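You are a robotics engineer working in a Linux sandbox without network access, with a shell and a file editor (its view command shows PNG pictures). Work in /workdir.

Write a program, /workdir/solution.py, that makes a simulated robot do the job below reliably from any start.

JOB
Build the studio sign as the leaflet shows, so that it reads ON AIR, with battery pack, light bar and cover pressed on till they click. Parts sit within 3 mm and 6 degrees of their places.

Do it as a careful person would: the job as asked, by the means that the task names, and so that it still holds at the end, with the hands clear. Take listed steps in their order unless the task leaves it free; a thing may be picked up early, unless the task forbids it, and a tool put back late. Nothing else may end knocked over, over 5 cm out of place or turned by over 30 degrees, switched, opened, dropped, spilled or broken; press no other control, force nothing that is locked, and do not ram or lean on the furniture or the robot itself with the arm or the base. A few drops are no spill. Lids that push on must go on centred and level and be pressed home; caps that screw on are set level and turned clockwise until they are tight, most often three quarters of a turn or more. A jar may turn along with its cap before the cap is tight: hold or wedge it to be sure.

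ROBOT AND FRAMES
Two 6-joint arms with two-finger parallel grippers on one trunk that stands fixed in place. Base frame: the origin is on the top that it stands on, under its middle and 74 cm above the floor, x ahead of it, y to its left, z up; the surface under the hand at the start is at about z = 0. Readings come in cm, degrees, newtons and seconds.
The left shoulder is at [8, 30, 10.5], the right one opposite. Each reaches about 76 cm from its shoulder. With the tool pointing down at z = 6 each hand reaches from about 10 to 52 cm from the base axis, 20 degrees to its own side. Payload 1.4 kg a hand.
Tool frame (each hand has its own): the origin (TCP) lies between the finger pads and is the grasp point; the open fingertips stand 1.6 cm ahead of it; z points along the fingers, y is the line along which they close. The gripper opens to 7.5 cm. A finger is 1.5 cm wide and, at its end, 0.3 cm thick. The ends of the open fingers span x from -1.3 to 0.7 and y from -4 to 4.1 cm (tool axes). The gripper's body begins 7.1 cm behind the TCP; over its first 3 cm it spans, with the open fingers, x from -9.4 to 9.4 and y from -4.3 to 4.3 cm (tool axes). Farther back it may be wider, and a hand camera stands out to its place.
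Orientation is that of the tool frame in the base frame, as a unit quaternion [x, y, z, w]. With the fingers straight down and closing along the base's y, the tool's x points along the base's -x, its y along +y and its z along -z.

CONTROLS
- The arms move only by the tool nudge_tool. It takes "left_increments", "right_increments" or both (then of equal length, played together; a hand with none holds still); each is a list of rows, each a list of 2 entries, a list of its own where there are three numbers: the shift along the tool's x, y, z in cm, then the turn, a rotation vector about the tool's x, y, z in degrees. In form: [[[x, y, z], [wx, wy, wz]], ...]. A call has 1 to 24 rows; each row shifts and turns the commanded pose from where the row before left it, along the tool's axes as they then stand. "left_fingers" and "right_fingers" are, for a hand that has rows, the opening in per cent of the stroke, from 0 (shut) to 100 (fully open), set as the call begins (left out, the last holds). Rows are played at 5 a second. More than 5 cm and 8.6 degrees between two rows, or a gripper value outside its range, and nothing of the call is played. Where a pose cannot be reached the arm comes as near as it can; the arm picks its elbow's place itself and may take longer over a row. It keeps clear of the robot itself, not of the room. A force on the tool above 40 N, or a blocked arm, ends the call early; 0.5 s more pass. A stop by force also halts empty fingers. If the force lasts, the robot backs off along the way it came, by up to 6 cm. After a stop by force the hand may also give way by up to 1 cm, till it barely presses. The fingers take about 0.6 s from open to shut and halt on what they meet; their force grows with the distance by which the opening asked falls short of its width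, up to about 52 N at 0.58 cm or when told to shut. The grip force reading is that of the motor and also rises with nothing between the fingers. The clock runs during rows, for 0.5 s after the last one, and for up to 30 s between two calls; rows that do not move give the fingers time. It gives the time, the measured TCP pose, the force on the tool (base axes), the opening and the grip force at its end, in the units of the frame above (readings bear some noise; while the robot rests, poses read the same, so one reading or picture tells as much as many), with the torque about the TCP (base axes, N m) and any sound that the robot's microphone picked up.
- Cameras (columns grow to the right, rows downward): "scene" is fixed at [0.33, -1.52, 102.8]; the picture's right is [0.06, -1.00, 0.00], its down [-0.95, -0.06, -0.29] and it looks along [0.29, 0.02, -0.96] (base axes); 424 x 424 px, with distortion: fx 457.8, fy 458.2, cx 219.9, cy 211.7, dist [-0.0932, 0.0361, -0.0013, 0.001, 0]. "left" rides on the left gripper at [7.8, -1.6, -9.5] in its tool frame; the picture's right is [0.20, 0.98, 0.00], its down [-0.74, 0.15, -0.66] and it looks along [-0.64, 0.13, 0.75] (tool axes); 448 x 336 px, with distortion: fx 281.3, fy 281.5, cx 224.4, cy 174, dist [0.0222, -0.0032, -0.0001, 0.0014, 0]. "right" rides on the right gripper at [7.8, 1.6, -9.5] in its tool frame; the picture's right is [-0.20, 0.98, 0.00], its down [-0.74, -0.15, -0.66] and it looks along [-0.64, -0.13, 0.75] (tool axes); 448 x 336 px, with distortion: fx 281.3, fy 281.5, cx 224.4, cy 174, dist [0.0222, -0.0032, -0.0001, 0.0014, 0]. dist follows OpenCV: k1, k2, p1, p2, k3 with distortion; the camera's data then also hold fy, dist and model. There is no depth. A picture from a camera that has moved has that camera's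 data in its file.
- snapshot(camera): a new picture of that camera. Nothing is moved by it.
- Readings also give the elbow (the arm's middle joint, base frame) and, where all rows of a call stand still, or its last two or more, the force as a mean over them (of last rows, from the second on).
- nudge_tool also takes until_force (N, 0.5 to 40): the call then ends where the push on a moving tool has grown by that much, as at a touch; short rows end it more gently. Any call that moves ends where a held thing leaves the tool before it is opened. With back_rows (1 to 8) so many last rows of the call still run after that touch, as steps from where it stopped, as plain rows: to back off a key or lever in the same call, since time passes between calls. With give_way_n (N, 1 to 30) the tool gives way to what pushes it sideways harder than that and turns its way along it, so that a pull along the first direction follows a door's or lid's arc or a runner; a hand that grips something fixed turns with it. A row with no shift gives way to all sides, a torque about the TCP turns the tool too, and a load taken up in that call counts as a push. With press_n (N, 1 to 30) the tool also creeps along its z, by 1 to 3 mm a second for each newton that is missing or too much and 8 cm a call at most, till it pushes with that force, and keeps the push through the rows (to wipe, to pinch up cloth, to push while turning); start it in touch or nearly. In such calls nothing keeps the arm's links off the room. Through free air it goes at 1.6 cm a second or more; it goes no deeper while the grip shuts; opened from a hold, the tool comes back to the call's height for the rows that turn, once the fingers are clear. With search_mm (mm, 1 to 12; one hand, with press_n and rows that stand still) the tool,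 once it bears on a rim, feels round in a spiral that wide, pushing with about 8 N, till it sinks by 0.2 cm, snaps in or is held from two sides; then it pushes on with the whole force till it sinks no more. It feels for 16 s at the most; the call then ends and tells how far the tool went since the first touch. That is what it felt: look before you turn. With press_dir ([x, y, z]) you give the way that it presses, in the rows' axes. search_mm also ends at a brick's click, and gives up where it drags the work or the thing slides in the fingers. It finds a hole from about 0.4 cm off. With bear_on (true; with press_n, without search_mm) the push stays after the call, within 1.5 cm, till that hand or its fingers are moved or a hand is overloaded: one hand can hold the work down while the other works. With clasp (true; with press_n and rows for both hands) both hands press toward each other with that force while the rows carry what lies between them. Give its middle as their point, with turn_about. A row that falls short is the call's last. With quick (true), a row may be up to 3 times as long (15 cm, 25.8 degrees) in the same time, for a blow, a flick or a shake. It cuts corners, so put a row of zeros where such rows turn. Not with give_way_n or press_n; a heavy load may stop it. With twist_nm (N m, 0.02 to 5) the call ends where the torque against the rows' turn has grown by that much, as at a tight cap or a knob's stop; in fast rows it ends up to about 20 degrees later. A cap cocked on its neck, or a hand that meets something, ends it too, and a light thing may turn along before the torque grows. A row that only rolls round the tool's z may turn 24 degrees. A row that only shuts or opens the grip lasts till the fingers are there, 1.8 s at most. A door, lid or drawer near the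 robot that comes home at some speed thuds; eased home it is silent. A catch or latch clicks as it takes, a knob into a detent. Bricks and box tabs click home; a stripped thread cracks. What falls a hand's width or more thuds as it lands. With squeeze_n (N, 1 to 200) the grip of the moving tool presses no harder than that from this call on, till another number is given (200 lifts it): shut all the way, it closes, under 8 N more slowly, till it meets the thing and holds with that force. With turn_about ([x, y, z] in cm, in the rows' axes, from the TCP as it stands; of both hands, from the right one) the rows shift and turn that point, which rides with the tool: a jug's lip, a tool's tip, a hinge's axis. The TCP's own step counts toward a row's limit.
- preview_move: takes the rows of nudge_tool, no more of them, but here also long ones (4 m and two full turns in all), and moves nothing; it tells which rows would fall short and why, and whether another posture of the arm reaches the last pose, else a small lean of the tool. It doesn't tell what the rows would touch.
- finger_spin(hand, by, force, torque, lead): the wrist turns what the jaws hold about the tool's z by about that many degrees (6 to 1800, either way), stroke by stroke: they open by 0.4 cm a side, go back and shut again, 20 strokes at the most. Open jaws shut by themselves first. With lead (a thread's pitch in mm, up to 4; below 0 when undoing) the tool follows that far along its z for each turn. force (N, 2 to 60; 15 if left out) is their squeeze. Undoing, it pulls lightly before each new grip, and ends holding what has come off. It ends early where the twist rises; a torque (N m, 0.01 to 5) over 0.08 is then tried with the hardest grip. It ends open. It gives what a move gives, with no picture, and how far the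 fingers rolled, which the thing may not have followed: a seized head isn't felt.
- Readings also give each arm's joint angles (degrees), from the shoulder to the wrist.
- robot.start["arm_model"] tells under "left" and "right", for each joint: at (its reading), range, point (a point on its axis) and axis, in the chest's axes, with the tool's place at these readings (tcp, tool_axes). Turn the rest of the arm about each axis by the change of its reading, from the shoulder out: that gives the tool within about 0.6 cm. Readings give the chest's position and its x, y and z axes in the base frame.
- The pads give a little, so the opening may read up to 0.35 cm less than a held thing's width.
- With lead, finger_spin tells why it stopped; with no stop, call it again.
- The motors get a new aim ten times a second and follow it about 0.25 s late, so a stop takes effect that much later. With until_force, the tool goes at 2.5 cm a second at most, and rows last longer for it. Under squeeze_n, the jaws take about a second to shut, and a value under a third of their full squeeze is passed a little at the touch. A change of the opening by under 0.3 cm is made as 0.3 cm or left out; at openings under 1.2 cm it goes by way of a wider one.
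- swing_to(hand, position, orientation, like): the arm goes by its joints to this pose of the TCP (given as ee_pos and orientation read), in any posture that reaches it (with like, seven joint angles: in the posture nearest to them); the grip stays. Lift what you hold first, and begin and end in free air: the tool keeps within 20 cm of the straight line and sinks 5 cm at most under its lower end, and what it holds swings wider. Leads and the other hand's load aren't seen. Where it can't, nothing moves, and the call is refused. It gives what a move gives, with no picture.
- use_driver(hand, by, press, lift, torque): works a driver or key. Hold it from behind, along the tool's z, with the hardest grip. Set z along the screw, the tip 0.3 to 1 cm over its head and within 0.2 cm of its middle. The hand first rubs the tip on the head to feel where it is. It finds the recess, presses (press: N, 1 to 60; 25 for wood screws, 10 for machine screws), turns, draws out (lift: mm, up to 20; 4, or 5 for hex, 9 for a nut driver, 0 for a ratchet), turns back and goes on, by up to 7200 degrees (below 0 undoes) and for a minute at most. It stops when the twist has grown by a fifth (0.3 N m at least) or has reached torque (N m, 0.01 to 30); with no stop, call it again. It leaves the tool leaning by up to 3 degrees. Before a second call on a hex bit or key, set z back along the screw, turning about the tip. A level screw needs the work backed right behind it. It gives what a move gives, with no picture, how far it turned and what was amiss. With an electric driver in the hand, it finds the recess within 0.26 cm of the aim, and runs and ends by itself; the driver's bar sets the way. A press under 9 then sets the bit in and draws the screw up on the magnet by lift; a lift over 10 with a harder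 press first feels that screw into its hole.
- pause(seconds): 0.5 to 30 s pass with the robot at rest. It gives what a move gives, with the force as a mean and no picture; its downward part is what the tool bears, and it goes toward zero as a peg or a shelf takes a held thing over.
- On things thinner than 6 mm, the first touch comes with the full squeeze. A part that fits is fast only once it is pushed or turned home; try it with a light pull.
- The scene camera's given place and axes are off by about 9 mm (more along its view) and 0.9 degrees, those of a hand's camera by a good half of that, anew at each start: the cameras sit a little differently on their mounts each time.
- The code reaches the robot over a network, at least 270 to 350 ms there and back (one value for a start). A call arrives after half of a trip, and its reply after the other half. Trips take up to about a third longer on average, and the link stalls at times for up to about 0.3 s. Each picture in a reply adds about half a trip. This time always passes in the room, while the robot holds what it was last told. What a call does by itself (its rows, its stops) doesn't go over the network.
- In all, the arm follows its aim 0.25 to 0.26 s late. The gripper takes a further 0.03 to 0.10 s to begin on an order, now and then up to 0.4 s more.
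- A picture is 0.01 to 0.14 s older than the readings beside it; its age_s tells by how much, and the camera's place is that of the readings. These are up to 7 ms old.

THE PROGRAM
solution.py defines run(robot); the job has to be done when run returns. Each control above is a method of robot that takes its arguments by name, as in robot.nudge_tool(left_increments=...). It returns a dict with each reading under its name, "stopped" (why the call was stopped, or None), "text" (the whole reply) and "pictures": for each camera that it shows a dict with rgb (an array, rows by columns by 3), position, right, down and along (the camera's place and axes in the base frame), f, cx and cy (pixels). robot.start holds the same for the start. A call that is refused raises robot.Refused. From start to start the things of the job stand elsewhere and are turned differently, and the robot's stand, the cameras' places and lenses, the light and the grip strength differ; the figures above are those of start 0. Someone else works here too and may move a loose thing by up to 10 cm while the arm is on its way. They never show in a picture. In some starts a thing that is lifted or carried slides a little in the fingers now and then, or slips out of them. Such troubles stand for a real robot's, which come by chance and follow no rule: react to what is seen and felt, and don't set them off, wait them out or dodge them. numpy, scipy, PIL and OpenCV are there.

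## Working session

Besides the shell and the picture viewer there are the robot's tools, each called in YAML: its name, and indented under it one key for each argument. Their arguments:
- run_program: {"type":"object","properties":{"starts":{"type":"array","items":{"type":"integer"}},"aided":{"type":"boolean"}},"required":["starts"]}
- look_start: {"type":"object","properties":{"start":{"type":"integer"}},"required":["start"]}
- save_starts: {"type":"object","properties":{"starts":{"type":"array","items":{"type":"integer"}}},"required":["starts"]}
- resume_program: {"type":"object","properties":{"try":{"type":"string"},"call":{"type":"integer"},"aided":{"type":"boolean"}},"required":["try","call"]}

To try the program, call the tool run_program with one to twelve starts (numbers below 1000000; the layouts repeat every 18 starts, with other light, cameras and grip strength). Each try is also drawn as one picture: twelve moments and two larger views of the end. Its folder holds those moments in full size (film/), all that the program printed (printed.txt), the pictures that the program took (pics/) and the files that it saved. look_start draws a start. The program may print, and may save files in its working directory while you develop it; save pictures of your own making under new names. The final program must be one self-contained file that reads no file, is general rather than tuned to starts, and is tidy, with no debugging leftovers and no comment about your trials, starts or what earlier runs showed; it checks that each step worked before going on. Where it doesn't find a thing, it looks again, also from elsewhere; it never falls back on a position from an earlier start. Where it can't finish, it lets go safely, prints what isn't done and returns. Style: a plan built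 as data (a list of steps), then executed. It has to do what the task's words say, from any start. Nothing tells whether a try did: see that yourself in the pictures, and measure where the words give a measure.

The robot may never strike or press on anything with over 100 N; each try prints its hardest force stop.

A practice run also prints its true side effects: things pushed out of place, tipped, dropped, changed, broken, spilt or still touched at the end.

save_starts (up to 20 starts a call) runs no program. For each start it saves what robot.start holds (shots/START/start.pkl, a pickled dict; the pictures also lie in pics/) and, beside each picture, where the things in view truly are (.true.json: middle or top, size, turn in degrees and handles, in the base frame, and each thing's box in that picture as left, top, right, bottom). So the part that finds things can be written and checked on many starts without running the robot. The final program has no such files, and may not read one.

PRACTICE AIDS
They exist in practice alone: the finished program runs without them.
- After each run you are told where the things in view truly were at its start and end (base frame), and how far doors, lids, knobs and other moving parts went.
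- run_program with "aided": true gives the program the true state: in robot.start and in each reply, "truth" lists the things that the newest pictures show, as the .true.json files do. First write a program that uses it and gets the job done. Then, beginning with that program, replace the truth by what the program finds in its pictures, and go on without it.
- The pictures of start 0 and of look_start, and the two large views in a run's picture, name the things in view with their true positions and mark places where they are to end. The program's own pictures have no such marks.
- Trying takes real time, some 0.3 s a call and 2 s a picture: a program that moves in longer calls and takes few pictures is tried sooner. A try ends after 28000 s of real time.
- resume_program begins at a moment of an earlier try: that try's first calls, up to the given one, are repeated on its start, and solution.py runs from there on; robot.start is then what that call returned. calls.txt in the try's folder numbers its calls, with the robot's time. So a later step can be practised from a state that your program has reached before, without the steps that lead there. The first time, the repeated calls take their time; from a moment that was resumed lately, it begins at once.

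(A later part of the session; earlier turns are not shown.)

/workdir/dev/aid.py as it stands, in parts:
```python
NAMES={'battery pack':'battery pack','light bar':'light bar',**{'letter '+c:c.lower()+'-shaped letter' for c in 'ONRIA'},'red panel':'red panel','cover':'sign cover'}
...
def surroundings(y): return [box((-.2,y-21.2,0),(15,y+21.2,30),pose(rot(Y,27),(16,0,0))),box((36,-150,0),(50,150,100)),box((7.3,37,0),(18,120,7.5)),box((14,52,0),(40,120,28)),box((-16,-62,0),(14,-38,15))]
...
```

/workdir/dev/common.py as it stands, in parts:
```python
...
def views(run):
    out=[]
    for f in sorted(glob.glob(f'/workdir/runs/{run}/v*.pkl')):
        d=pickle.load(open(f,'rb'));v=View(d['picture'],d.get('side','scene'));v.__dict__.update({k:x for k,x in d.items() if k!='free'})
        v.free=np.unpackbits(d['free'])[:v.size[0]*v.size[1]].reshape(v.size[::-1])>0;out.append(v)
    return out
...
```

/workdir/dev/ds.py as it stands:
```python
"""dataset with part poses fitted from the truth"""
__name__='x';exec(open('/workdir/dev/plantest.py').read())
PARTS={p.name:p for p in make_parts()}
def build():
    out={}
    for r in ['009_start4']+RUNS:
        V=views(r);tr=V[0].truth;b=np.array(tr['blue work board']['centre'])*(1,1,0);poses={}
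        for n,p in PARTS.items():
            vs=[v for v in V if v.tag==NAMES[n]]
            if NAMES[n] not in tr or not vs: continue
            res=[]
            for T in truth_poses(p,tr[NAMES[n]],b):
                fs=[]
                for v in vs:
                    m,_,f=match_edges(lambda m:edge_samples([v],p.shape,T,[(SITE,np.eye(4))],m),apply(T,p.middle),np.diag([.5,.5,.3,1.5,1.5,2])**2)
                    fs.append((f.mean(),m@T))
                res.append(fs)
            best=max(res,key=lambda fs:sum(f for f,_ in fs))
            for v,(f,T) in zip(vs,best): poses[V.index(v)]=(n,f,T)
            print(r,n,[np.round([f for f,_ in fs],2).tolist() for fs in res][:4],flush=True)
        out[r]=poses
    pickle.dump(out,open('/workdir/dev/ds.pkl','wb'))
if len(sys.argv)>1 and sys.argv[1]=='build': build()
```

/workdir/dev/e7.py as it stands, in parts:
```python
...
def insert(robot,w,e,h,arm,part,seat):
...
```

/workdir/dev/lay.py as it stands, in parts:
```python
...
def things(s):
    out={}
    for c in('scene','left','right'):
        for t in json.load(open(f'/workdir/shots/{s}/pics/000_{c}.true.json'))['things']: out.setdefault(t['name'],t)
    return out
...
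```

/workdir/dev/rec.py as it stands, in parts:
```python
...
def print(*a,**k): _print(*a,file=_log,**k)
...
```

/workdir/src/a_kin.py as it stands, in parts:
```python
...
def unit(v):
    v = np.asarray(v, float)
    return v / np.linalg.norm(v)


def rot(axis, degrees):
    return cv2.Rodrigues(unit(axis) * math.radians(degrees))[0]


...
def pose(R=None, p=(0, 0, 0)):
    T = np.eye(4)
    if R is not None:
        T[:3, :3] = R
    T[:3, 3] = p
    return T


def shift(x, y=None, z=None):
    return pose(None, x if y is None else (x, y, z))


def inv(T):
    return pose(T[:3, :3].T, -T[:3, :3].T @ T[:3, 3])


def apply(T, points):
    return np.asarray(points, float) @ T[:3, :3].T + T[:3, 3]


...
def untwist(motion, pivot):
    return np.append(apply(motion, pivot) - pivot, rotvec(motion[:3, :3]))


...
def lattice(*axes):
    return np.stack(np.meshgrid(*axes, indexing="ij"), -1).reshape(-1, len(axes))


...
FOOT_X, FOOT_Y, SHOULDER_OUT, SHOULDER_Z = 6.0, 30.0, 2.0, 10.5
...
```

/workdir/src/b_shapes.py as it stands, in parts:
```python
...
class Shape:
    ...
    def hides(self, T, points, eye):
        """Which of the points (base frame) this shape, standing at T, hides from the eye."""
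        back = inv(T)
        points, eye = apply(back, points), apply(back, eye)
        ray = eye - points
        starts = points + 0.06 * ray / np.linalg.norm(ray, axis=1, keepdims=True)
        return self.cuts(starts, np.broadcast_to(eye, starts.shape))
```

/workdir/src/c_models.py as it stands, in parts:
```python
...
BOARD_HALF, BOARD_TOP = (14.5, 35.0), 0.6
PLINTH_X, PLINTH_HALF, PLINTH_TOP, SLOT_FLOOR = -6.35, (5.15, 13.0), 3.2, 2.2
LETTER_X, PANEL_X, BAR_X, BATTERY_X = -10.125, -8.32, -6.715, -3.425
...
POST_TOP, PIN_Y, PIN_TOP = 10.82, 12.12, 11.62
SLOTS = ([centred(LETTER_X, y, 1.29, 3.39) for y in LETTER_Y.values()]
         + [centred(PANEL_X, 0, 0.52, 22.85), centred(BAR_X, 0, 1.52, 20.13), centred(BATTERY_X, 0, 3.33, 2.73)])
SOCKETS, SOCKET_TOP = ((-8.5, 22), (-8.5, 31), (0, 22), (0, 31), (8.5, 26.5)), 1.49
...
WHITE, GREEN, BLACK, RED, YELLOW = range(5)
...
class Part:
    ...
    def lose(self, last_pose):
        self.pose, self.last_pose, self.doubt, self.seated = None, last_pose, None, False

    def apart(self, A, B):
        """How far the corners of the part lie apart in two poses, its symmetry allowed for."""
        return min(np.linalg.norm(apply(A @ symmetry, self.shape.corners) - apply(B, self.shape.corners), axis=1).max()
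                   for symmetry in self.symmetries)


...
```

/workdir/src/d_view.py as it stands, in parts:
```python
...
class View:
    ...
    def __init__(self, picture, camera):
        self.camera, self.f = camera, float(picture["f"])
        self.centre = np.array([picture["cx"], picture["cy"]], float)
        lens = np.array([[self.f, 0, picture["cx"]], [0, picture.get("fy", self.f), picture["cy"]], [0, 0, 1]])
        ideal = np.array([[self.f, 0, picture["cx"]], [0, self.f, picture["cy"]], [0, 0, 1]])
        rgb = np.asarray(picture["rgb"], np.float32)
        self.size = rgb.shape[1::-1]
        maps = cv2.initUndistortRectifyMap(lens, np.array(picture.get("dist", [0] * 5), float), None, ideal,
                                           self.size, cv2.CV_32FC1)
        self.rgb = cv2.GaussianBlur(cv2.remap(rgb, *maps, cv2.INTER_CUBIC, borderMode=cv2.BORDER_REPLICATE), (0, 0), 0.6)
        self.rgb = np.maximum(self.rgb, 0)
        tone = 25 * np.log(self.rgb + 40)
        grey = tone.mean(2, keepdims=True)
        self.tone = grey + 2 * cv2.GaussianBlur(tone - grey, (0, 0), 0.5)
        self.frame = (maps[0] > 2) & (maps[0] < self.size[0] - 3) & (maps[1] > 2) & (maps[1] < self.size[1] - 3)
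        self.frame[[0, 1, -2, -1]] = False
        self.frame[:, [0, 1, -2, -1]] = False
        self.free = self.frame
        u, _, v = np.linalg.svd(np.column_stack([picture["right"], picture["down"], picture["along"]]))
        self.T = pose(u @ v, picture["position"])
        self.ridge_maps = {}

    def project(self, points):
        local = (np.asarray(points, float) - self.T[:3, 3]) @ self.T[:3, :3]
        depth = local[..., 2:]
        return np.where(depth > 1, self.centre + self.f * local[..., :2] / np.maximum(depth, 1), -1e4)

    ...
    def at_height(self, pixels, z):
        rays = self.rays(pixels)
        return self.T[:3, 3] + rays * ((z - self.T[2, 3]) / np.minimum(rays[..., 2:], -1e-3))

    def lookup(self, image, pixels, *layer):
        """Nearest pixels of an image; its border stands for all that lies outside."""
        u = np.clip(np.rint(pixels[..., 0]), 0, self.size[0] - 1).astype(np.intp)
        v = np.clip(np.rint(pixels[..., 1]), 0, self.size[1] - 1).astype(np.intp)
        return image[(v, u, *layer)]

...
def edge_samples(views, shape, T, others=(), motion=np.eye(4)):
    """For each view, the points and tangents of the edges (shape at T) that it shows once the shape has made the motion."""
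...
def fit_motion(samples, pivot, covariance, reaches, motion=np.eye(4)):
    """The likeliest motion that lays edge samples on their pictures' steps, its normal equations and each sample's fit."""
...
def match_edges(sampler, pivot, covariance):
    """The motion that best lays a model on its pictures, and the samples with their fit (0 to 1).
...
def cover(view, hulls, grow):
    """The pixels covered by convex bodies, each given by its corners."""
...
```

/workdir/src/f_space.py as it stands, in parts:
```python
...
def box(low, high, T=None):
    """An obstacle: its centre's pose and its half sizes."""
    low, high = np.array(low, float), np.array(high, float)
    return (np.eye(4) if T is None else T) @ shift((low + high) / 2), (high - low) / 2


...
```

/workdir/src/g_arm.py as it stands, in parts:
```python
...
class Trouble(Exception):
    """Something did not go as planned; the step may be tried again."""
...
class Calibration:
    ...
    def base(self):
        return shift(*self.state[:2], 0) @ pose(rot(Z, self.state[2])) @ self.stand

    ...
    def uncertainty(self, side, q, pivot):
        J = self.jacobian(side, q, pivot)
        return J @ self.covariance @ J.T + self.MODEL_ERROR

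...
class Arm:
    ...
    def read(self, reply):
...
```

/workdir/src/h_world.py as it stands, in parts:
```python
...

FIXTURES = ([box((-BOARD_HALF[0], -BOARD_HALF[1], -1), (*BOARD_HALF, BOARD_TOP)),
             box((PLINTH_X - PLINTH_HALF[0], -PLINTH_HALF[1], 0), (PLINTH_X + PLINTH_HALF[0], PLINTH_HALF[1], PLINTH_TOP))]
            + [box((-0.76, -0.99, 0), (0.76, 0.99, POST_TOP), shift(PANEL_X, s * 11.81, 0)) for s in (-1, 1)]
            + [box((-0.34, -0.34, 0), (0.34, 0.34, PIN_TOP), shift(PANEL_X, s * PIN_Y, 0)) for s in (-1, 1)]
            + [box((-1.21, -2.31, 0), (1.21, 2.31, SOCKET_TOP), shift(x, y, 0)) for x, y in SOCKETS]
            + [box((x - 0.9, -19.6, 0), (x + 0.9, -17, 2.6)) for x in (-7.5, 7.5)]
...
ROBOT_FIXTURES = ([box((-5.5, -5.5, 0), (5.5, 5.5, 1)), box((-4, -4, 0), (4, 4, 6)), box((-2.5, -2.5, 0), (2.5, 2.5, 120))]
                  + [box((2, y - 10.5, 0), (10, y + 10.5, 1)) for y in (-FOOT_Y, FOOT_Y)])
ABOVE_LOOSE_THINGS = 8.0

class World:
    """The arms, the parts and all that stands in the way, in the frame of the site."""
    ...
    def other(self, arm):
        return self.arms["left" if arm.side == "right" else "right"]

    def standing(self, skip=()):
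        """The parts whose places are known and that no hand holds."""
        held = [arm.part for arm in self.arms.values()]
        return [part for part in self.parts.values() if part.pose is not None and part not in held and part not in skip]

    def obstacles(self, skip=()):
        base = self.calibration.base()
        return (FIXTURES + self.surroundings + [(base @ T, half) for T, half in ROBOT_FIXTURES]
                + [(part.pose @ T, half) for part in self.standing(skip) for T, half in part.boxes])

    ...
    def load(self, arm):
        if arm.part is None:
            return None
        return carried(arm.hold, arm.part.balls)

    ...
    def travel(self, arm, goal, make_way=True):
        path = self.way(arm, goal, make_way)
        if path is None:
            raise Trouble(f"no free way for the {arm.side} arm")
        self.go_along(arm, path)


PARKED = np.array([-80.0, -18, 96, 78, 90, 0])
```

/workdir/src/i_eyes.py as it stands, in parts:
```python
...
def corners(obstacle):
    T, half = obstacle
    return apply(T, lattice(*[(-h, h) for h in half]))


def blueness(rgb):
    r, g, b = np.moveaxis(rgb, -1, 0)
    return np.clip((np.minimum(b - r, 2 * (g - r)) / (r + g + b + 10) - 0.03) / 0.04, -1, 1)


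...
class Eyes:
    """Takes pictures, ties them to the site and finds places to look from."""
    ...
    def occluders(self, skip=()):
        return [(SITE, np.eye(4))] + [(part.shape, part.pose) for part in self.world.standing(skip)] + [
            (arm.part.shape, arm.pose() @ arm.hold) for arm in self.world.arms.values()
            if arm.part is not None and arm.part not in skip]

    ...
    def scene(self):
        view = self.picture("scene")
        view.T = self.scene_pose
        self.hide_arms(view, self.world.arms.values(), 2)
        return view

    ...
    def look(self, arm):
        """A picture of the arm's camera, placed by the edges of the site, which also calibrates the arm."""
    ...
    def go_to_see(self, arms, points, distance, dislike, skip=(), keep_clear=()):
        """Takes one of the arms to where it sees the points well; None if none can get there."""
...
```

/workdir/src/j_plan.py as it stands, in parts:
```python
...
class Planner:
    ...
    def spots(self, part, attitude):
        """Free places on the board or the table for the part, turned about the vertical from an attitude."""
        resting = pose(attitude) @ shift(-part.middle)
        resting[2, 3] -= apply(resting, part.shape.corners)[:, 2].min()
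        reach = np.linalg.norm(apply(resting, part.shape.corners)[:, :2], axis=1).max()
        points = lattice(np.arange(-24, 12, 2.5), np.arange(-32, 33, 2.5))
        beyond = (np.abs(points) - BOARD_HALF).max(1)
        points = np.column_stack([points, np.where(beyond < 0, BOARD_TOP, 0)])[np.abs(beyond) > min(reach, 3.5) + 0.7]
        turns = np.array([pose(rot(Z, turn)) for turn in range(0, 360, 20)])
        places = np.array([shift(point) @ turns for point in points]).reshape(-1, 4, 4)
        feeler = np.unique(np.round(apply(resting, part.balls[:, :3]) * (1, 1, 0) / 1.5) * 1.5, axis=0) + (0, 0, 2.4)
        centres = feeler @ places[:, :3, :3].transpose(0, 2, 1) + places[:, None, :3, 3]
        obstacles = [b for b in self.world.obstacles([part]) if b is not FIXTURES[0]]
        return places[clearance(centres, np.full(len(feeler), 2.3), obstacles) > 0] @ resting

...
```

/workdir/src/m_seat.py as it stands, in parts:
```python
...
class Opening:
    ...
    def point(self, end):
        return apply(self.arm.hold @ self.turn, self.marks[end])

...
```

View /workdir/v/m.png

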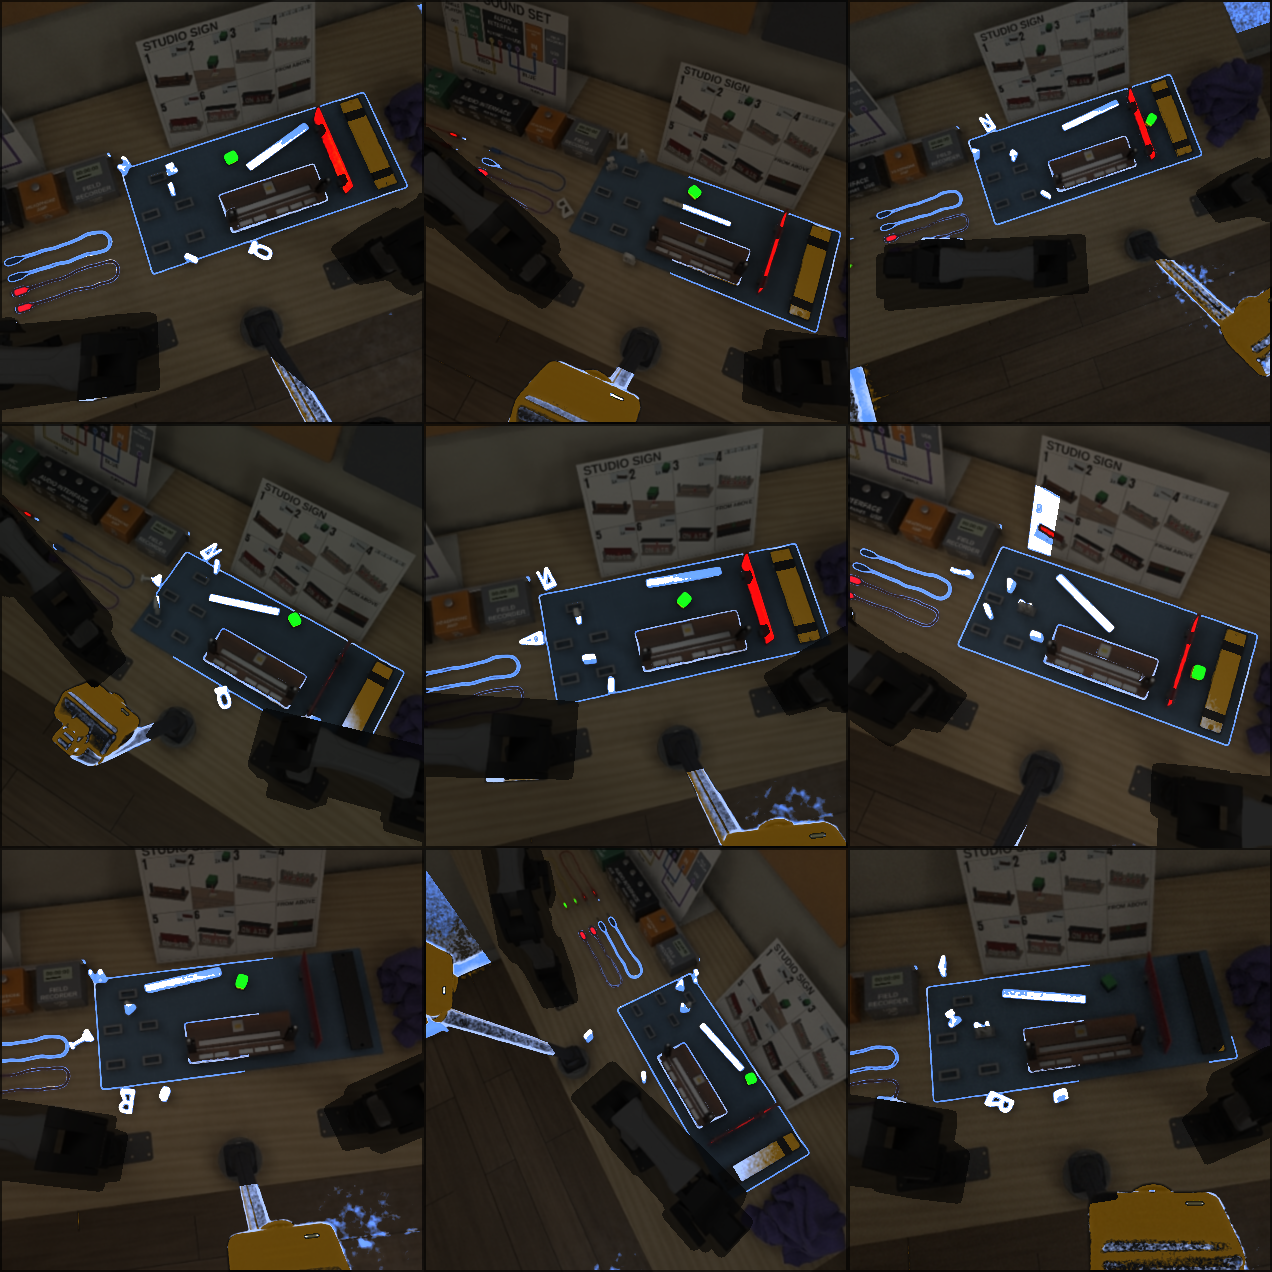

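```bash
cd /workdir; python3 - <<'E'
import json
for s in range(18):
    import sys;sys.path.insert(0,'dev')
    from lay import things
    T=things(s);b=T['blue work board']['centre']
    print(s,[(k[:14],[round(x-y,1) for x,y in zip(t['centre'],(b[0],b[1],0))],t['size'],t['yaw'],t['tilt']) for k,t in T.items() if 'leaflet' in k and 'studio' in k or s==0 and k in('field recorder','red panel','sign cover','purple t-shirt','headphone amp')])
E
cat src/h_world.py | head -14 >/dev/null
```

```text
Traceback (most recent call last):
  File "<stdin>", line 6, in <module>
KeyError: 'size'
```

```bash
cd /workdir; python3 - <<'E'
import json
for s in range(18):
    import sys;sys.path.insert(0,'dev')
    from lay import things
    T=things(s);b=T['blue work board']['centre']
    print(s,[(k[:14],[round(x-y,1) for x,y in zip(t['centre'],(b[0],b[1],0))],t.get('size'),t.get('yaw'),t.get('tilt')) for k,t in T.items() if 'leaflet' in k and 'studio' in k or s==0 and k in('field recorder','red panel','sign cover','purple t-shirt','headphone amp')])
E
```

```text
0 [('red panel', [0.0, -18.3, 4.9], [22.7, 0.4, 8.5], 0.0, 3), ('sign cover', [0.0, -29.5, 1.9], [26.0, 5.4, 0.9], 0.0, 0), ('field recorder', [12.5, 42.5, 3.1], [11.0, 10.0, 6.1], -90.0, 0), ('purple t-shirt', [0.8, -47.2, 4.4], None, None, None), ('headphone amp', [12.5, 55.5, 3.7], [9.0, 10.0, 7.4], -90.0, 0), ('studio sign le', [25.7, -0.2, 13.3], [42.0, 19.3, 26.5], -90.0, 0)]
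1 []
2 []
3 []
4 [('studio sign le', [25.7, -0.1, 13.3], [42.0, 19.3, 26.5], -90.0, 0)]
5 []
6 []
7 []
8 []
9 []
10 []
11 []
12 [('studio sign le', [25.5, 0.0, 13.3], [42.0, 19.3, 26.5], -90.0, 0)]
13 [('studio sign le', [25.9, 2.5, 13.3], [42.0, 19.3, 26.5], -91.0, 0)]
14 [('studio sign le', [25.5, 0.0, 13.3], [42.0, 19.3, 26.5], -90.0, 0)]
15 [('studio sign le', [25.8, -2.5, 13.3], [42.0, 19.3, 26.5], -89.0, 0)]
16 [('studio sign le', [25.5, 0.0, 13.3], [42.0, 19.3, 26.5], -90.0, 0)]
17 [('studio sign le', [25.5, 0.0, 13.3], [42.0, 19.3, 26.5], -90.0, 0)]
```

```bash
cd /workdir; cat > src/k_find.py <<'E'


# ---------------------------------------------------------------- finding the parts

LEVEL = np.diag([0.35, 0.35, 0.08, 0.6, 0.6, 6]) ** 2
PROPPED = np.diag([0.5, 0.5, 0.5, 4, 4, 4]) ** 2
VIEW_ERROR = np.diag([0.12, 0.12, 0.12, 0.5, 0.5, 0.5]) ** 2
CLEAR_LEAD, SIDES_TO_TRY = 2.5, 4
OVERVIEWS = lattice((-22, -4, 12), (-30, -10, 10, 28, 44), [1])


def ramp(values, no, yes):
    return np.clip(2 * (values - no) / (yes - no) - 1, -1, 1)


def tints(rgb):
    """Warmth, greenness and lightness, on a log scale."""
    r, g, b = np.moveaxis(np.log(rgb + 4), -1, 0)
    return np.stack([r - b, g - (r + b) / 2, (r + g + b) / 3], -1)


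def ground(points):
    """The height of the table, the board or the plinth under points."""
    on_plinth = (np.abs(points[..., :2] - (PLINTH_X, 0)) < PLINTH_HALF).all(-1)
    return np.where(on_plinth, PLINTH_TOP, BOARD_TOP * (np.abs(points[..., :2]) < BOARD_HALF).all(-1))


def skin(view, part, T, spot):
    """The nearest point of the part's body in each small patch of the picture round a spot, and its paint.

    The metal bar mirrors what is round it, so only its upper face counts.
    """
    points, paint, eye = apply(T, part.body), part.paint, view.T[:3, 3]
    if part.lamps is not None:
        above = part.body + part.grain * T[2, :3]
        upper = ((above < part.shape.low) | (above > part.shape.high)).any(1)
        points, paint = points[upper], paint[upper]
    order = np.linalg.norm(points - eye, axis=1).argsort()
    patches = np.floor(view.project(points[order]) * np.linalg.norm(spot - eye) / (1.5 * part.grain * view.f))
    nearest = order[np.unique(patches @ (1, 1e5), return_index=True)[1]]
    return points[nearest], paint[nearest]


def painted(view, points, paint):
    """How much the picture looks like the paint at each of the points."""
    return view.lookup(view.likeness, view.project(points), paint)


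class Guess:
    """A pose that a part may be in, near a spot, and how well it suits the last view that it was held against."""

    def __init__(self, part, T, spot=None):
        self.part, self.T = part, T
        self.spot = apply(T, part.middle) if spot is None else spot
        self.doubt, self.merit, self.edges, self.colour, self.shown = PROPPED, 0, 0, 0, 0

    def fitted(self, view, others, doubt, thorough=False):
        """A new guess, moved onto the edges in the view as far as the doubt allows."""
        part, pivot = self.part, apply(self.T, self.part.middle)
        if view.arm:
            doubt = doubt + view.arm.calibration.uncertainty(view.arm.side, view.arm.q, pivot)

        def sampler(motion):
            return edge_samples([view], part.shape, self.T, others, motion)

        if thorough:
            motion = match_edges(sampler, pivot, doubt)[0]
        else:
            reaches = [r for r in (8, 6, 4, 4) if r < 0.5 * view.f / np.linalg.norm(pivot - view.T[:3, 3])]
            motion = fit_motion(sampler(np.eye(4)), pivot, doubt, reaches + [3, 3])[0]
        motion, H, _, fit = fit_motion(sampler(motion), pivot, doubt, (2, 2), motion)
        step, prior = untwist(motion, pivot), np.linalg.inv(doubt)
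        guess = Guess(part, motion @ self.T, self.spot).rated(view, others)
        guess.doubt = np.linalg.inv(prior + H / 8) + VIEW_ERROR
        guess.edges = fit.sum() / max(len(fit), 20)
        guess.merit += 0.5 * part.grain * (fit - 0.4).sum() - 0.08 * step @ prior @ step
        return guess

    def rated(self, view, others):
        """Rates the guess by the colours alone."""
        part, eye = self.part, view.T[:3, 3]
        points, paint = skin(view, part, self.T, self.spot)
        colours = painted(view, points, paint)
        for shape, T in others:
            colours[shape.hides(T, points, eye)] = 0
        self.shown = (colours != 0).mean()
        self.colour = colours.sum() / max(np.count_nonzero(colours), 15)
        self.merit = colours.sum() * (1.5 * part.grain) ** 2 + self.lit(view, others)
        return self

    def lit(self, view, others):
        """How many lamps show where they should, less how many do not."""
        if self.part.lamps is None or self.T[:3, 2] @ unit(view.T[:3, 3] - self.T[:3, 3]) < 0.3:
            return 0
        lamps = apply(self.T, self.part.lamps)
        hidden = np.any([shape.hides(T, lamps, view.T[:3, 3]) for shape, T in others], 0)
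        return (painted(view, lamps, YELLOW) * ~hidden).sum()

    def sound(self):
        return self.edges > 0.5 and self.colour > 0.4


def rough_guesses(view, part, spot, reach, each):
    """For each way of resting, so many different poses near a spot whose paint suits the picture best."""
    steps = 1.5 * part.grain * np.arange(-(reach // (1.5 * part.grain)), reach // (1.5 * part.grain) + 1)
    places = lattice(spot[0] + steps, spot[1] + steps, [0])
    places[:, 2] = ground(places)
    middle, found = places[len(places) // 2], []
    for rest in part.rests:
        guesses = []
        for turn in range(0, 180 if len(part.symmetries) > 1 and abs(rest[2, 2]) > 0.9 else 360, 4 if part.long else 10):
            T = pose(rot(Z, turn)) @ rest
            points, paint = skin(view, part, shift(middle) @ T, spot)
            scores = painted(view, points - middle + places[:, None], paint).sum(1)
            guesses.append(Guess(part, shift(places[scores.argmax()]) @ T, spot))
            guesses[-1].merit = scores.max() * (1.5 * part.grain) ** 2
        found += best_of(guesses, each)
    return found


def best_of(guesses, count):
    """The best guesses that are not alike."""
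    kept = []
    for guess in sorted(guesses, key=lambda guess: -guess.merit):
        if len(kept) < count and all(guess.part is not other.part or guess.part.apart(guess.T, other.T) > 1.2 for other in kept):
            kept.append(guess)
    return kept


class Finder:
    """Finds loose parts by their colour and tells them apart by their shape."""

    def __init__(self, world, eyes):
        self.world, self.eyes = world, eyes
        self.blues = {"scene": [], "left": [], "right": []}

    def study(self, view, sought):
        """Rates every pixel for each paint, from -1 to 1, but no higher than 0 where something else is known to be."""
        tint, blue = tints(view.rgb), (blueness(view.rgb) > 0.9) & view.free
        if blue.sum() > 2000:
            self.blues[view.camera].append(np.median(tint[blue], 0))
        board = np.median(self.blues[view.camera] or sum(self.blues.values(), []), 0)
        warm, green, light = np.moveaxis(tint - board, -1, 0)
        on_board = cover(view, [corners(BOARD)[1::2] * (0.97, 0.99, 1)], 0) & ~cover(view, [corners(PLINTH)], 3)
        grey = np.minimum.reduce([ramp(warm, 0.18, 0.36), ramp(warm - 0.25 * on_board, 0.8, 0.66), ramp(abs(green), 0.16, 0.08)])
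        likeness = np.stack([np.minimum(grey, ramp(light, -0.8, -0.4)), ramp(green, 0.15, 0.35),
                             np.maximum(np.minimum(grey, ramp(light, 0.2, -0.2)), ramp(light, -0.5, -0.9)),
                             ramp(green, -0.2, -0.45), np.minimum(ramp(green, 0.04, 0.14), ramp(warm, 0.4, 0.6))], -1)
        feet = [(self.world.calibration.base() @ T, half) for T, half in FEET]
        known = cover(view, [corners(b) for b in self.world.surroundings + feet]
                      + [[(*xy, PLINTH_TOP) for xy in slot] for slot in SLOTS], 1)
        known |= cover(view, [corners(b) for b in HOLDERS], 1) & (light < 0.5)
        for colour in range(YELLOW):
            alike = [apply(part.pose, part.shape.corners) for part in self.world.standing(sought) if colour in part.paint]
            likeness[(known | cover(view, alike, 1)) & (likeness[..., colour] > 0), colour] = 0
        view.likeness, view.bright = (likeness * view.free[..., None]).astype(np.float32), light > 0.3
        return view

    def find_leaflet(self, view):
        """Finds the leaflet on its easel behind the board; if it does not show, its whole row is kept out of."""
        self.world.surroundings = list(NEIGHBOURS)
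        self.study(view, [])
        across = np.arange(-LEAFLET_HALF - 3, LEAFLET_HALF + 3.1, 0.25)
        strip = apply(LEAFLET, lattice([0], across, (0.6, 1.2, 1.8, 2.4)))
        weights = np.repeat(np.where(np.abs(across) < LEAFLET_HALF, 1, -1), 4)
        places = np.arange(-15, 15, 0.25)
        scores = painted(view, strip + places[:, None, None] * Y, WHITE) @ weights / len(weights)
        y, half = (places[scores.argmax()], LEAFLET_HALF + 0.4) if scores.max() > 0.4 else (0, LEAFLET_HALF + 9)
        self.world.surroundings.append(box((-0.3, y - half, 0), (15, y + half, 30), LEAFLET))

    def sightings(self, view, parts):
        """A rough guess for each patch of the parts' colour that nothing known accounts for, the likeliest first."""
        part = parts[0]
        mask = (self.study(view, parts).likeness[..., part.colour] > 0) & (view.bright | (part.colour != WHITE))
        size = 2 if view.arm is None else 4
        labels, count = ndimage.label(ndimage.binary_opening(mask, np.ones((size, size))), np.ones((3, 3)))
        height = np.mean([apply(rest, part.middle)[2] for rest in part.rests]) + BOARD_TOP
        found = []
        for label in range(1, count + 1):
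            points = view.at_height(np.argwhere(labels == label)[:, ::-1], height)
            spot = points.mean(0)
            area = len(points) * (np.linalg.norm(spot - view.T[:3, 3]) / view.f) ** 2
            length = np.linalg.norm(np.ptp(points, axis=0))
            if area > (4 if part.long else 0.8) and (length > 7 if part.long else length < 16) and self.world.on_bench(spot):
                rough = [guess for some in parts for guess in rough_guesses(view, some, spot, 5 if part.long else 2, 1)]
                found.append(best_of(rough, 1)[0].rated(view, []))
        return sorted((guess for guess in found if guess.colour > 0), key=lambda guess: -guess.merit * guess.colour)

    def identify(self, view, parts, spot, hint=None):
        """The best guesses for what a close view shows at a spot."""
        others = self.eyes.occluders(parts)
        rough = [guess for part in parts for guess in rough_guesses(view, part, spot, 2.5, 4)]
        level = best_of([guess.fitted(view, others, LEVEL) for guess in rough], 8)
        propped = [guess.fitted(view, others, PROPPED, rank < 3) for rank, guess in enumerate([hint] * bool(hint) + level)]
        for guess in propped:
            guess.merit -= 1
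        return best_of(level + propped, 2)

    def inspect(self, hint, parts):
        """Looks at what seems to be one of the parts from close by, from more sides if need be, and notes what it is."""
        sights, best, lead = [], None, 0
        for _ in range(SIDES_TO_TRY):
            part, T = hint.part, hint.T
            face = T[:3, 1 if part.shape.high[2] > 5 else 2]

            def dislike(sight):
                return (12 * (np.abs(sight @ face) - 0.77) ** 2 + 4 * (sight @ T[:3, 0]) ** 2
                        + sum(4 * np.exp(-((sight - old) ** 2).sum(1) / 0.25) for old in sights))

            arm = self.eyes.go_to_see(self.world.free_arms(), apply(T, part.shape.corners), 26 if part.long else 16, dislike, parts)
            if arm is None:
                break
            view, spot = self.study(self.eyes.look(arm), parts), apply(T, part.middle)
            sights.append(unit(spot - view.T[:3, 3]))
            first, second = self.identify(view, parts, spot, Guess(part, T))
            print('   inspect', arm.side, '%.2f' % view.fit, spot, *[describe(g) for g in (first, second)])  #DBG
            if first.sound() and first.shown > 0.5 and first.merit - second.merit > lead:
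                best, lead = first, first.merit - second.merit
            if lead > CLEAR_LEAD or first.colour < 0 and len(sights) > 1:
                break
            if first.colour > 0.3:
                hint = first
        if best:
            best.part.pose, best.part.doubt = best.T, best.doubt

    def outlooks(self, near):
        """Views to search, with ever more effort: from above as things are, with the arms aside, then from the hands."""
        yield self.eyes.scene()
        self.world.park()
        yield self.eyes.scene()
        for place in sorted(OVERVIEWS, key=lambda place: np.linalg.norm(place - near)):
            arm = self.eyes.go_to_see(self.world.free_arms(), place + lattice((-6, 6), (-9, 9), [0]), 32,
                                      lambda sight: 6 * (1 + sight[:, 2]))
            if arm:
                yield self.eyes.look(arm)
                yield self.eyes.scene()

    def locate(self, part):
        """Makes sure that the part's pose is known from a close look. Letters that turn up on the way are noted too."""
        def missing():
            return [other for other in self.world.parts.values()
                    if other.doubt is None and (other.colour, other.long) == (part.colour, part.long)]

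        if part.doubt is None and part.pose is not None:
            self.inspect(Guess(part, part.pose), [part])
        if part.doubt is not None:
            return
        part.lose(part.last_pose if part.pose is None else part.pose)
        near = np.zeros(3) if part.last_pose is None else part.last_pose[:3, 3]
        tried = []
        for count, view in enumerate(self.outlooks(near)):
            hints = self.sightings(view, missing())
            if count == 1 and part.last_pose is not None:
                hints.append(Guess(part, part.last_pose))
            for hint in hints:
                if sum(np.linalg.norm((hint.spot - spot)[:2]) < 2.5 for spot in tried) < 1 + (count > 1):
                    tried.append(hint.spot)
                    self.inspect(hint, missing())
                    if not missing():
                        break
            if part.doubt is not None:
                return
        raise Trouble(f"the {part.name} is nowhere to be seen")
E
python3 - <<'E'
p='/workdir/src/h_world.py';s=open(p).read()
old=s[s.index("FIXTURES = ("):s.index("ABOVE_LOOSE_THINGS =")]
new='''BOARD = box((-BOARD_HALF[0], -BOARD_HALF[1], -1), (*BOARD_HALF, BOARD_TOP))
PLINTH = box((PLINTH_X - PLINTH_HALF[0], -PLINTH_HALF[1], 0), (PLINTH_X + PLINTH_HALF[0], PLINTH_HALF[1], PLINTH_TOP))
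PANEL_CLIPS, COVER_RESTS = shift(0, -18.3, BOARD_TOP), shift(0, -29.5, 1.4)
HOLDERS = ([box((-0.76, -0.99, 0), (0.76, 0.99, POST_TOP), shift(PANEL_X, s * 11.81, 0)) for s in (-1, 1)]
           + [box((-0.34, -0.34, 0), (0.34, 0.34, PIN_TOP), shift(PANEL_X, s * PIN_Y, 0)) for s in (-1, 1)]
           + [box((-1.21, -2.31, BOARD_TOP), (1.21, 2.31, SOCKET_TOP), shift(x, y, 0)) for x, y in SOCKETS]
           + [box((x - 0.9, -1.3, 0), (x + 0.9, 1.3, 2), PANEL_CLIPS) for x in (-7.5, 7.5)]
           + [box((x - 0.6, -3.1, -0.8), (x + 0.6, 3.1, 0), COVER_RESTS) for x in (-9, 9)])
LEAFLET, LEAFLET_HALF = pose(rot(Y, 27), (16, 0, 0)), 21
NEIGHBOURS = [box((36, -150, 0), (50, 150, 100)), box((7.3, 37, 0), (18, 120, 7.5)), box((14, 52, 0), (40, 120, 28)),
              box((-16, -62, 0), (14, -38, 15))]
FEET = [box((-5.5, -5.5, 0), (5.5, 5.5, 1)), box((-4, -4, 0), (4, 4, 6))] + [
    box((2, y - 10.5, 0), (10, y + 10.5, 1)) for y in (-FOOT_Y, FOOT_Y)]
MAST = box((-2.5, -2.5, 0), (2.5, 2.5, 120))
PARKED = np.array([-80.0, -18, 96, 78, 90, 0])
'''
s=s.replace(old,new).replace("\n\nPARKED = np.array([-80.0, -18, 96, 78, 90, 0])\n","",1) if False else s.replace(old,new)
i=s.rindex("\n\nPARKED = np.array");s=s[:i]
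s=s.replace("return (FIXTURES + self.surroundings + [(base @ T, half) for T, half in ROBOT_FIXTURES]","return ([BOARD, PLINTH] + HOLDERS + self.surroundings + [(base @ T, half) for T, half in FEET + [MAST]]")
s=s.replace('''    def standing(self''','''    def free_arms(self):
        return [arm for arm in self.arms.values() if arm.part is None]

    def on_bench(self, point):
        """Tells whether a point lies on the stretch of the table between the robot and the wall."""
        return apply(inv(self.calibration.base()), point)[0] > 0 and point[0] < 32 and abs(point[1]) < 58

    def standing(self''')
s+='''
    def park(self):
        for arm in self.arms.values():
            if np.abs(arm.q - PARKED).max() > 5:
                self.travel(arm, PARKED)
'''
open(p,'w').write(s)
p='/workdir/src/j_plan.py';s=open(p).read()
s=s.replace("b is not FIXTURES[0]","b is not BOARD");open(p,'w').write(s)
p='/workdir/src/d_view.py';s=open(p).read()
s=s.replace("        self.ridge_maps = {}\n","        self.ridge_maps, self.arm, self.fit = {}, None, 0\n");open(p,'w').write(s)
E
tail -22 src/h_world.py
cat >> dev/rec.py <<'E'
def describe(g): return f"| {g.part.name.split()[-1]} up{g.T[2,:3].round(2)} m{g.merit:.1f} e{g.edges:.2f} c{g.colour:.2f} s{g.shown:.2f}"
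E
cat > dev/ft.py <<'E'
"""offline test of the finder"""
import sys;A=sys.argv[1:];sys.argv=['x']
exec(open('/workdir/dev/ds.py').read());exec(open('/workdir/dev/rec.py').read().split('\n')[-2])
DS=pickle.load(open('/workdir/dev/ds.pkl','rb'))
class R0: start=pickle.load(open('/workdir/shots/0/start.pkl','rb'))
def world(r):
    V=views(r);tr=V[0].truth;b=np.array(tr['blue work board']['centre'])*(1,1,0);w=World(R0());w.calibration.stand=shift(-b);w.parts=PARTS
    for p in PARTS.values(): p.lose(None)
    e=Eyes(None,w);f=Finder(w,e);f.find_leaflet(V[0])
    for v in V: f.study(v,[])
    return V,tr,b,w,e,f
if A and A[0]=='id':
  rng=np.random.default_rng(0);out=[]
  for r in list(DS)[int(A[1])::2]:
    V,tr,b,w,e,f=world(r)
    for i,(n,f0,T0) in DS[r].items():
        if (A[2] in n)==(len(A)>3): continue
        v=V[i];t=time.time();spot=np.array(tr[NAMES[n]]['centre'])-b+rng.normal(size=3)*.7
        parts=[p for p in PARTS.values() if p.name==n or 'letter' in n and 'letter' in p.name]
        g,h=f.identify(v,parts,spot);ok=g.part.name==n and g.part.apart(g.T,T0)<1.2;dec=g.sound() and g.shown>.5 and g.merit-h.merit>CLEAR_LEAD
        print(r[4:],i,n[-5:],'%.2f'%f0,'OK ' if ok else 'BAD','dec' if dec else '---','%.2f'%g.part.apart(g.T,T0),describe(g),describe(h),'%.1fs'%(time.time()-t),flush=True)
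if A and A[0]=='sc':
  for r in list(DS):
    V,tr,b,w,e,f=world(r);v=V[0];print(r,'leaflet',w.surroundings[-1][0][1,3],w.surroundings[-1][1][1])
    for names in (['red panel'],['cover'],['light bar'],['battery pack'],['letter '+c for c in 'ONRIA']):
        t=time.time();G=f.sightings(v,[PARTS[n] for n in names]);l=''
        for g in G:
            c=apply(g.T,g.part.middle);n=min([n for n in PARTS if NAMES[n] in tr],key=lambda n:np.linalg.norm(np.array(tr[NAMES[n]]['centre'])-b-c));d=np.linalg.norm(np.array(tr[NAMES[n]]['centre'])-b-c)
            l+=f" [{n.split()[-1][:3] if d<4 else c.round()} d{d:.1f} m{g.merit:.0f} c{g.colour:.1f}]"
        print('  ',names[0],l,'%.1fs'%(time.time()-t))
        if len(names)==1 and G: G[0].part.pose=G[0].T
E
export OMP_NUM_THREADS=1 OPENBLAS_NUM_THREADS=1; python3 dev/ft.py sc
```

```text
        centres, radii, _ = self.balls(arm, goal[None], arm.opening, self.load(arm))
        crowded = may_move and clearance(centres, radii, other.boxes(), table=-math.inf)[0] < 4
        path = None if crowded else self.route(arm, goal)
        if path is None and may_move:
            self.travel(other, PARKED, False)
            path = self.route(arm, goal)
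        return path

    def go_along(self, arm, path):
        if not arm.sweep(path, 3.4 if arm.part is None else 2.6):
            raise Trouble(f"the {arm.side} arm was stopped on its way: {arm.hitch}")

    def travel(self, arm, goal, make_way=True):
        path = self.way(arm, goal, make_way)
        if path is None:
            raise Trouble(f"no free way for the {arm.side} arm")
        self.go_along(arm, path)

    def park(self):
        for arm in self.arms.values():
            if np.abs(arm.q - PARKED).max() > 5:
                self.travel(arm, PARKED)
009_start4 leaflet -0.25 21.4
   red panel  [pan d0.1 m40 c0.5] 1.1s
   cover  [cov d0.9 m122 c0.8] 2.4s
   light bar  [bar d1.0 m46 c0.9] 0.9s
   battery pack  [pac d0.1 m9 c0.7] 0.2s
   letter O  [O d0.1 m15 c1.0] [N d0.1 m12 c1.0] [I d0.1 m8 c0.9] [R d0.1 m7 c1.0] [A d0.1 m5 c0.9] 6.2s
010_start1 leaflet -0.25 21.4
   red panel  [pan d0.6 m3 c0.1] 1.2s
   cover  [cov d1.1 m119 c0.8] 1.7s
   light bar  [bar d0.1 m24 c1.0] [R d1.8 m-10 c0.1] [N d2.9 m-7 c0.1] 1.2s
   battery pack  [pac d0.1 m11 c0.8] 0.2s
   letter O  [R d0.3 m16 c0.9] [N d0.1 m16 c0.9] [A d0.8 m10 c0.9] [O d0.1 m9 c0.9] [I d0.3 m9 c0.9] 6.6s
010_start12 leaflet -0.25 21.4
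   red panel  [pan d0.4 m22 c0.3] 1.1s
   cover  [cov d1.0 m114 c0.8] [cov d1.3 m115 c0.7] 1.8s
   light bar  [bar d0.2 m35 c0.8] [[15. 24.  1.] d5.0 m-10 c0.1] 0.9s
   battery pack  [pac d0.1 m11 c0.8] 0.3s
   letter O  [N d0.2 m18 c0.9] [I d0.1 m7 c0.9] [O d0.1 m7 c0.9] [A d0.3 m8 c0.7] 5.1s
010_start14 leaflet 0.0 21.4
   red panel  0.0s
   cover  [cov d1.3 m87 c0.7] [cov d1.6 m81 c0.7] 2.2s
   light bar  [bar d0.2 m36 c0.9] [I d2.9 m-4 c0.3] [[13. 34.  2.] d6.8 m-6 c0.2] 1.7s
   battery pack  [pac d0.1 m9 c0.8] 0.2s
   letter O  [O d0.4 m15 c1.0] [N d0.4 m16 c0.9] [I d0.2 m12 c1.0] [R d0.3 m9 c0.9] [N d3.1 m10 c0.6] 6.2s
010_start15 leaflet -2.5 21.4
   red panel  [pan d0.1 m34 c0.4] 1.1s
   cover  [cov d1.2 m116 c0.8] 1.6s
   light bar  [bar d0.4 m35 c0.9] [[ 2. 43.  1.] d4.5 m-11 c0.0] [[13. 30.  2.] d5.7 m-10 c0.0] 1.4s
   battery pack  [pac d0.1 m10 c0.8] 0.2s
   letter O  [N d0.1 m17 c0.9] [A d0.2 m16 c1.0] [R d0.1 m9 c0.9] [O d0.2 m7 c0.9] [I d0.1 m6 c0.9] 5.8s
010_start2 leaflet 7.5 21.4
   red panel  [pan d0.2 m2 c0.1] 1.0s
   cover  [cov d1.0 m120 c0.8] [cov d1.3 m108 c0.7] 2.9s
   light bar  [bar d0.2 m47 c0.9] 0.4s
   battery pack  [pac d0.1 m12 c0.9] 0.2s
   letter O  [I d0.4 m10 c0.9] [O d0.1 m8 c0.9] [A d0.2 m8 c0.9] [R d0.2 m7 c0.9] [N d0.3 m4 c0.8] [N d0.4 m3 c0.7] 7.4s
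010_start3 leaflet -2.75 21.4
   red panel  [pan d0.9 m7 c0.1] 1.0s
   cover  [cov d1.2 m111 c0.8] [[  7. -30.   1.] d6.8 m70 c0.5] 2.3s
   light bar  [bar d0.1 m38 c1.0] [[-23.  34.   1.] d6.7 m6 c0.3] [[-4. 43.  1.] d4.3 m-12 c0.0] 1.3s
   battery pack  [pac d0.1 m11 c0.9] 0.2s
   letter O  [R d0.1 m17 c1.0] [N d0.1 m14 c0.9] [I d0.2 m12 c0.9] [N d1.1 m12 c0.8] [O d0.1 m8 c1.0] [A d0.1 m8 c0.8] 7.9s
010_start8 leaflet 0.0 21.4
   red panel  0.0s
   cover  [cov d0.9 m95 c0.7] 0.8s
   light bar  [bar d0.2 m38 c0.9] 0.4s
   battery pack  [pac d0.1 m11 c0.8] 0.2s
   letter O  [N d0.1 m11 c0.9] [A d3.4 m11 c0.8] [R d0.2 m10 c0.8] [I d0.9 m9 c0.7] [O d0.1 m6 c0.8] [[-5. 45.  1.] d18.9 m4 c0.4] 7.5s
010_start9 leaflet 0.25 21.4
   red panel  [pan d0.6 m15 c0.3] 1.1s
   cover  [cov d1.1 m114 c0.9] 0.9s
   light bar  [bar d0.2 m35 c0.9] 0.9s
   battery pack  [pac d0.2 m11 c0.8] 0.2s
   letter O  [R d0.4 m17 c1.0] [I d0.1 m10 c0.9] [O d0.1 m9 c0.9] [A d0.3 m9 c0.9] [N d0.2 m5 c1.0] [N d0.4 m5 c0.8] 7.6s
```

```bash
cd /workdir; python3 - <<'E'
p='/workdir/src/k_find.py';s=open(p).read()
old=s[s.index("    def sightings(self"):s.index("    def identify(self")]
new='''    def patches(self, view, parts):
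        """The middles of the patches of the parts' colour that nothing known accounts for, the largest first."""
        part, size = parts[0], 4 if view.arm else 2
        mask = (self.study(view, parts).likeness[..., part.colour] > 0) & (view.bright | (part.colour != WHITE))
        labels, count = ndimage.label(ndimage.binary_opening(mask, np.ones((size, size))), np.ones((3, 3)))
        height = np.mean([apply(rest, part.middle)[2] for rest in part.rests]) + BOARD_TOP
        found = []
        for label in range(1, count + 1):
            points = view.at_height(np.argwhere(labels == label)[:, ::-1], height)
            spot, length = points.mean(0), np.linalg.norm(np.ptp(points, axis=0))
            area = len(points) * (np.linalg.norm(spot - view.T[:3, 3]) / view.f) ** 2
            if (area > 4 and length > 7 if part.long else area > 0.8 and length < 16) and self.world.on_bench(spot):
                found.append((area, spot))
        return [spot for _, spot in sorted(found, key=lambda patch: -patch[0])]

'''
s=s.replace(old,new)
old=s[s.index("    def locate(self"):]
new='''    def missing(self, part):
        """The parts that have not been seen from close by and look like this one from afar."""
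        return [other for other in self.world.parts.values()
                if other.doubt is None and (other.colour, other.long) == (part.colour, part.long)]

    def search(self, view, part, tried):
        """Inspects all in a view that looks like the part; no spot is tried more than twice."""
        done = []
        while self.missing(part):
            parts = self.missing(part)
            spots = [spot for spot in self.patches(view, parts)
                     if sum(np.linalg.norm((spot - old)[:2]) < 1.5 for old in tried + done) < 2]
            if not spots:
                return
            done.append(spots[0])
            tried.append(spots[0])
            rough = [guess for some in parts for guess in rough_guesses(view, some, spots[0], 5 if part.long else 2, 1)]
            hint = best_of(rough, 1)[0]
            if hint.merit > 1.5:
                self.inspect(hint, parts)

    def locate(self, part):
        """Makes sure that the part's pose is known from a close look. Letters that turn up on the way are noted too."""
        if part.doubt is None and part.pose is not None:
            self.inspect(Guess(part, part.pose), [part])
        if part.doubt is not None:
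            return
        part.lose(part.last_pose if part.pose is None else part.pose)
        tried = []
        for count, view in enumerate(self.outlooks(np.zeros(3) if part.last_pose is None else part.last_pose[:3, 3])):
            self.search(view, part, tried)
            if count == 1 and part.doubt is None and part.last_pose is not None:
                self.inspect(Guess(part, part.last_pose), self.missing(part))
            if part.doubt is not None:
                return
        raise Trouble(f"the {part.name} is nowhere to be seen")
'''
s=s.replace(old,new);open(p,'w').write(s)
E
export OMP_NUM_THREADS=1 OPENBLAS_NUM_THREADS=1; (python3 dev/ft.py id 0 letter > /tmp/a0.txt 2>&1 &  python3 dev/ft.py id 1 letter > /tmp/a1.txt 2>&1; wait); cat /tmp/a0.txt /tmp/a1.txt | grep -c "OK  dec";  cat /tmp/a0.txt /tmp/a1.txt | grep -v "OK  dec"; grep -h "OK  dec" /tmp/a?.txt | awk '{print $8}' | sort -n | tr '\n' ' '
```

```text
77
start12 13 ter R 0.69 OK  --- 0.41 | R up[0. 0. 1.] m8.7 e0.63 c0.43 s1.00 | O up[0.   0.01 1.  ] m8.7 e0.68 c0.40 s1.00 4.1s
start3 6 ter O 0.86 OK  --- 0.03 | O up[0. 0. 1.] m14.0 e0.85 c0.79 s0.74 | N up[-0.  0.  1.] m12.1 e0.67 c0.79 s0.72 3.2s
start3 7 ter N 0.83 BAD --- 4.19 | N up[-0.  0.  1.] m11.3 e0.70 c0.96 s0.48 | N up[0. 0. 1.] m10.8 e0.69 c0.96 s0.49 3.9s
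start3 9 ter A 0.71 BAD --- 0.54 | N up[0. 0. 1.] m11.8 e0.45 c1.00 s0.99 | N up[-0. -0.  1.] m11.7 e0.44 c1.00 s0.99 3.9s
start9 8 ter N 0.79 BAD --- 0.99 | A up[-0. -0.  1.] m7.6 e0.60 c0.95 s0.54 | R up[ 0.   -0.02  1.  ] m6.3 e0.54 c0.81 s0.52 3.8s
start9 9 ter A 0.20 BAD dec 6.70 | A up[ 0.95  0.03 -0.32] m11.1 e0.69 c0.70 s1.00 | I up[ 0.99  0.03 -0.17] m4.9 e0.45 c0.46 s1.00 3.5s
start9 10 ter A 0.28 BAD dec 5.75 | A up[ 0.95 -0.03 -0.31] m21.7 e0.80 c0.98 s1.00 | A up[ 0.    1.   -0.01] m13.3 e0.36 c0.75 s1.00 4.2s
start14 9 ter A 0.77 OK  --- 0.28 | A up[ 0.02 -0.02  1.  ] m11.3 e0.71 c0.99 s0.95 | R up[ 0.05 -0.03  1.  ] m10.0 e0.77 c0.89 s0.99 4.2s
start2 11 ter I 0.51 BAD --- 7.37 | R up[ 1.    0.   -0.01] m14.8 e0.81 c0.99 s1.00 | O up[ 1.    0.   -0.01] m14.2 e0.85 c1.00 s1.00 3.2s
start2 12 ter I 0.28 BAD dec 6.42 | I up[ 0.99  0.   -0.14] m17.2 e0.69 c0.99 s0.89 | I up[ 0.    1.   -0.01] m8.8 e0.28 c0.89 s0.94 4.2s
start8 7 ter N 0.58 BAD --- 0.21 | R up[ 0. -0.  1.] m13.9 e0.43 c0.97 s1.00 | N up[-0. -0.  1.] m12.3 e0.37 c0.97 s1.00 3.7s
start8 12 ter I 0.73 BAD --- 0.99 | R up[-0. -0.  1.] m8.8 e0.72 c0.99 s0.54 | N up[ 0. -0.  1.] m8.5 e0.67 c0.99 s0.51 3.6s
0.00 0.01 0.01 0.01 0.02 0.03 0.03 0.03 0.03 0.03 0.03 0.03 0.04 0.04 0.04 0.04 0.04 0.05 0.05 0.05 0.05 0.05 0.06 0.06 0.06 0.06 0.06 0.06 0.06 0.06 0.07 0.07 0.07 0.07 0.07 0.08 0.08 0.08 0.09 0.09 0.09 0.09 0.10 0.10 0.10 0.10 0.10 0.11 0.11 0.12 0.12 0.12 0.13 0.13 0.13 0.14 0.14 0.14 0.14 0.15 0.16 0.16 0.17 0.18 0.19 0.19 0.19 0.21 0.21 0.23 0.24 0.24 0.26 0.29 0.31 0.31 0.78 
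```

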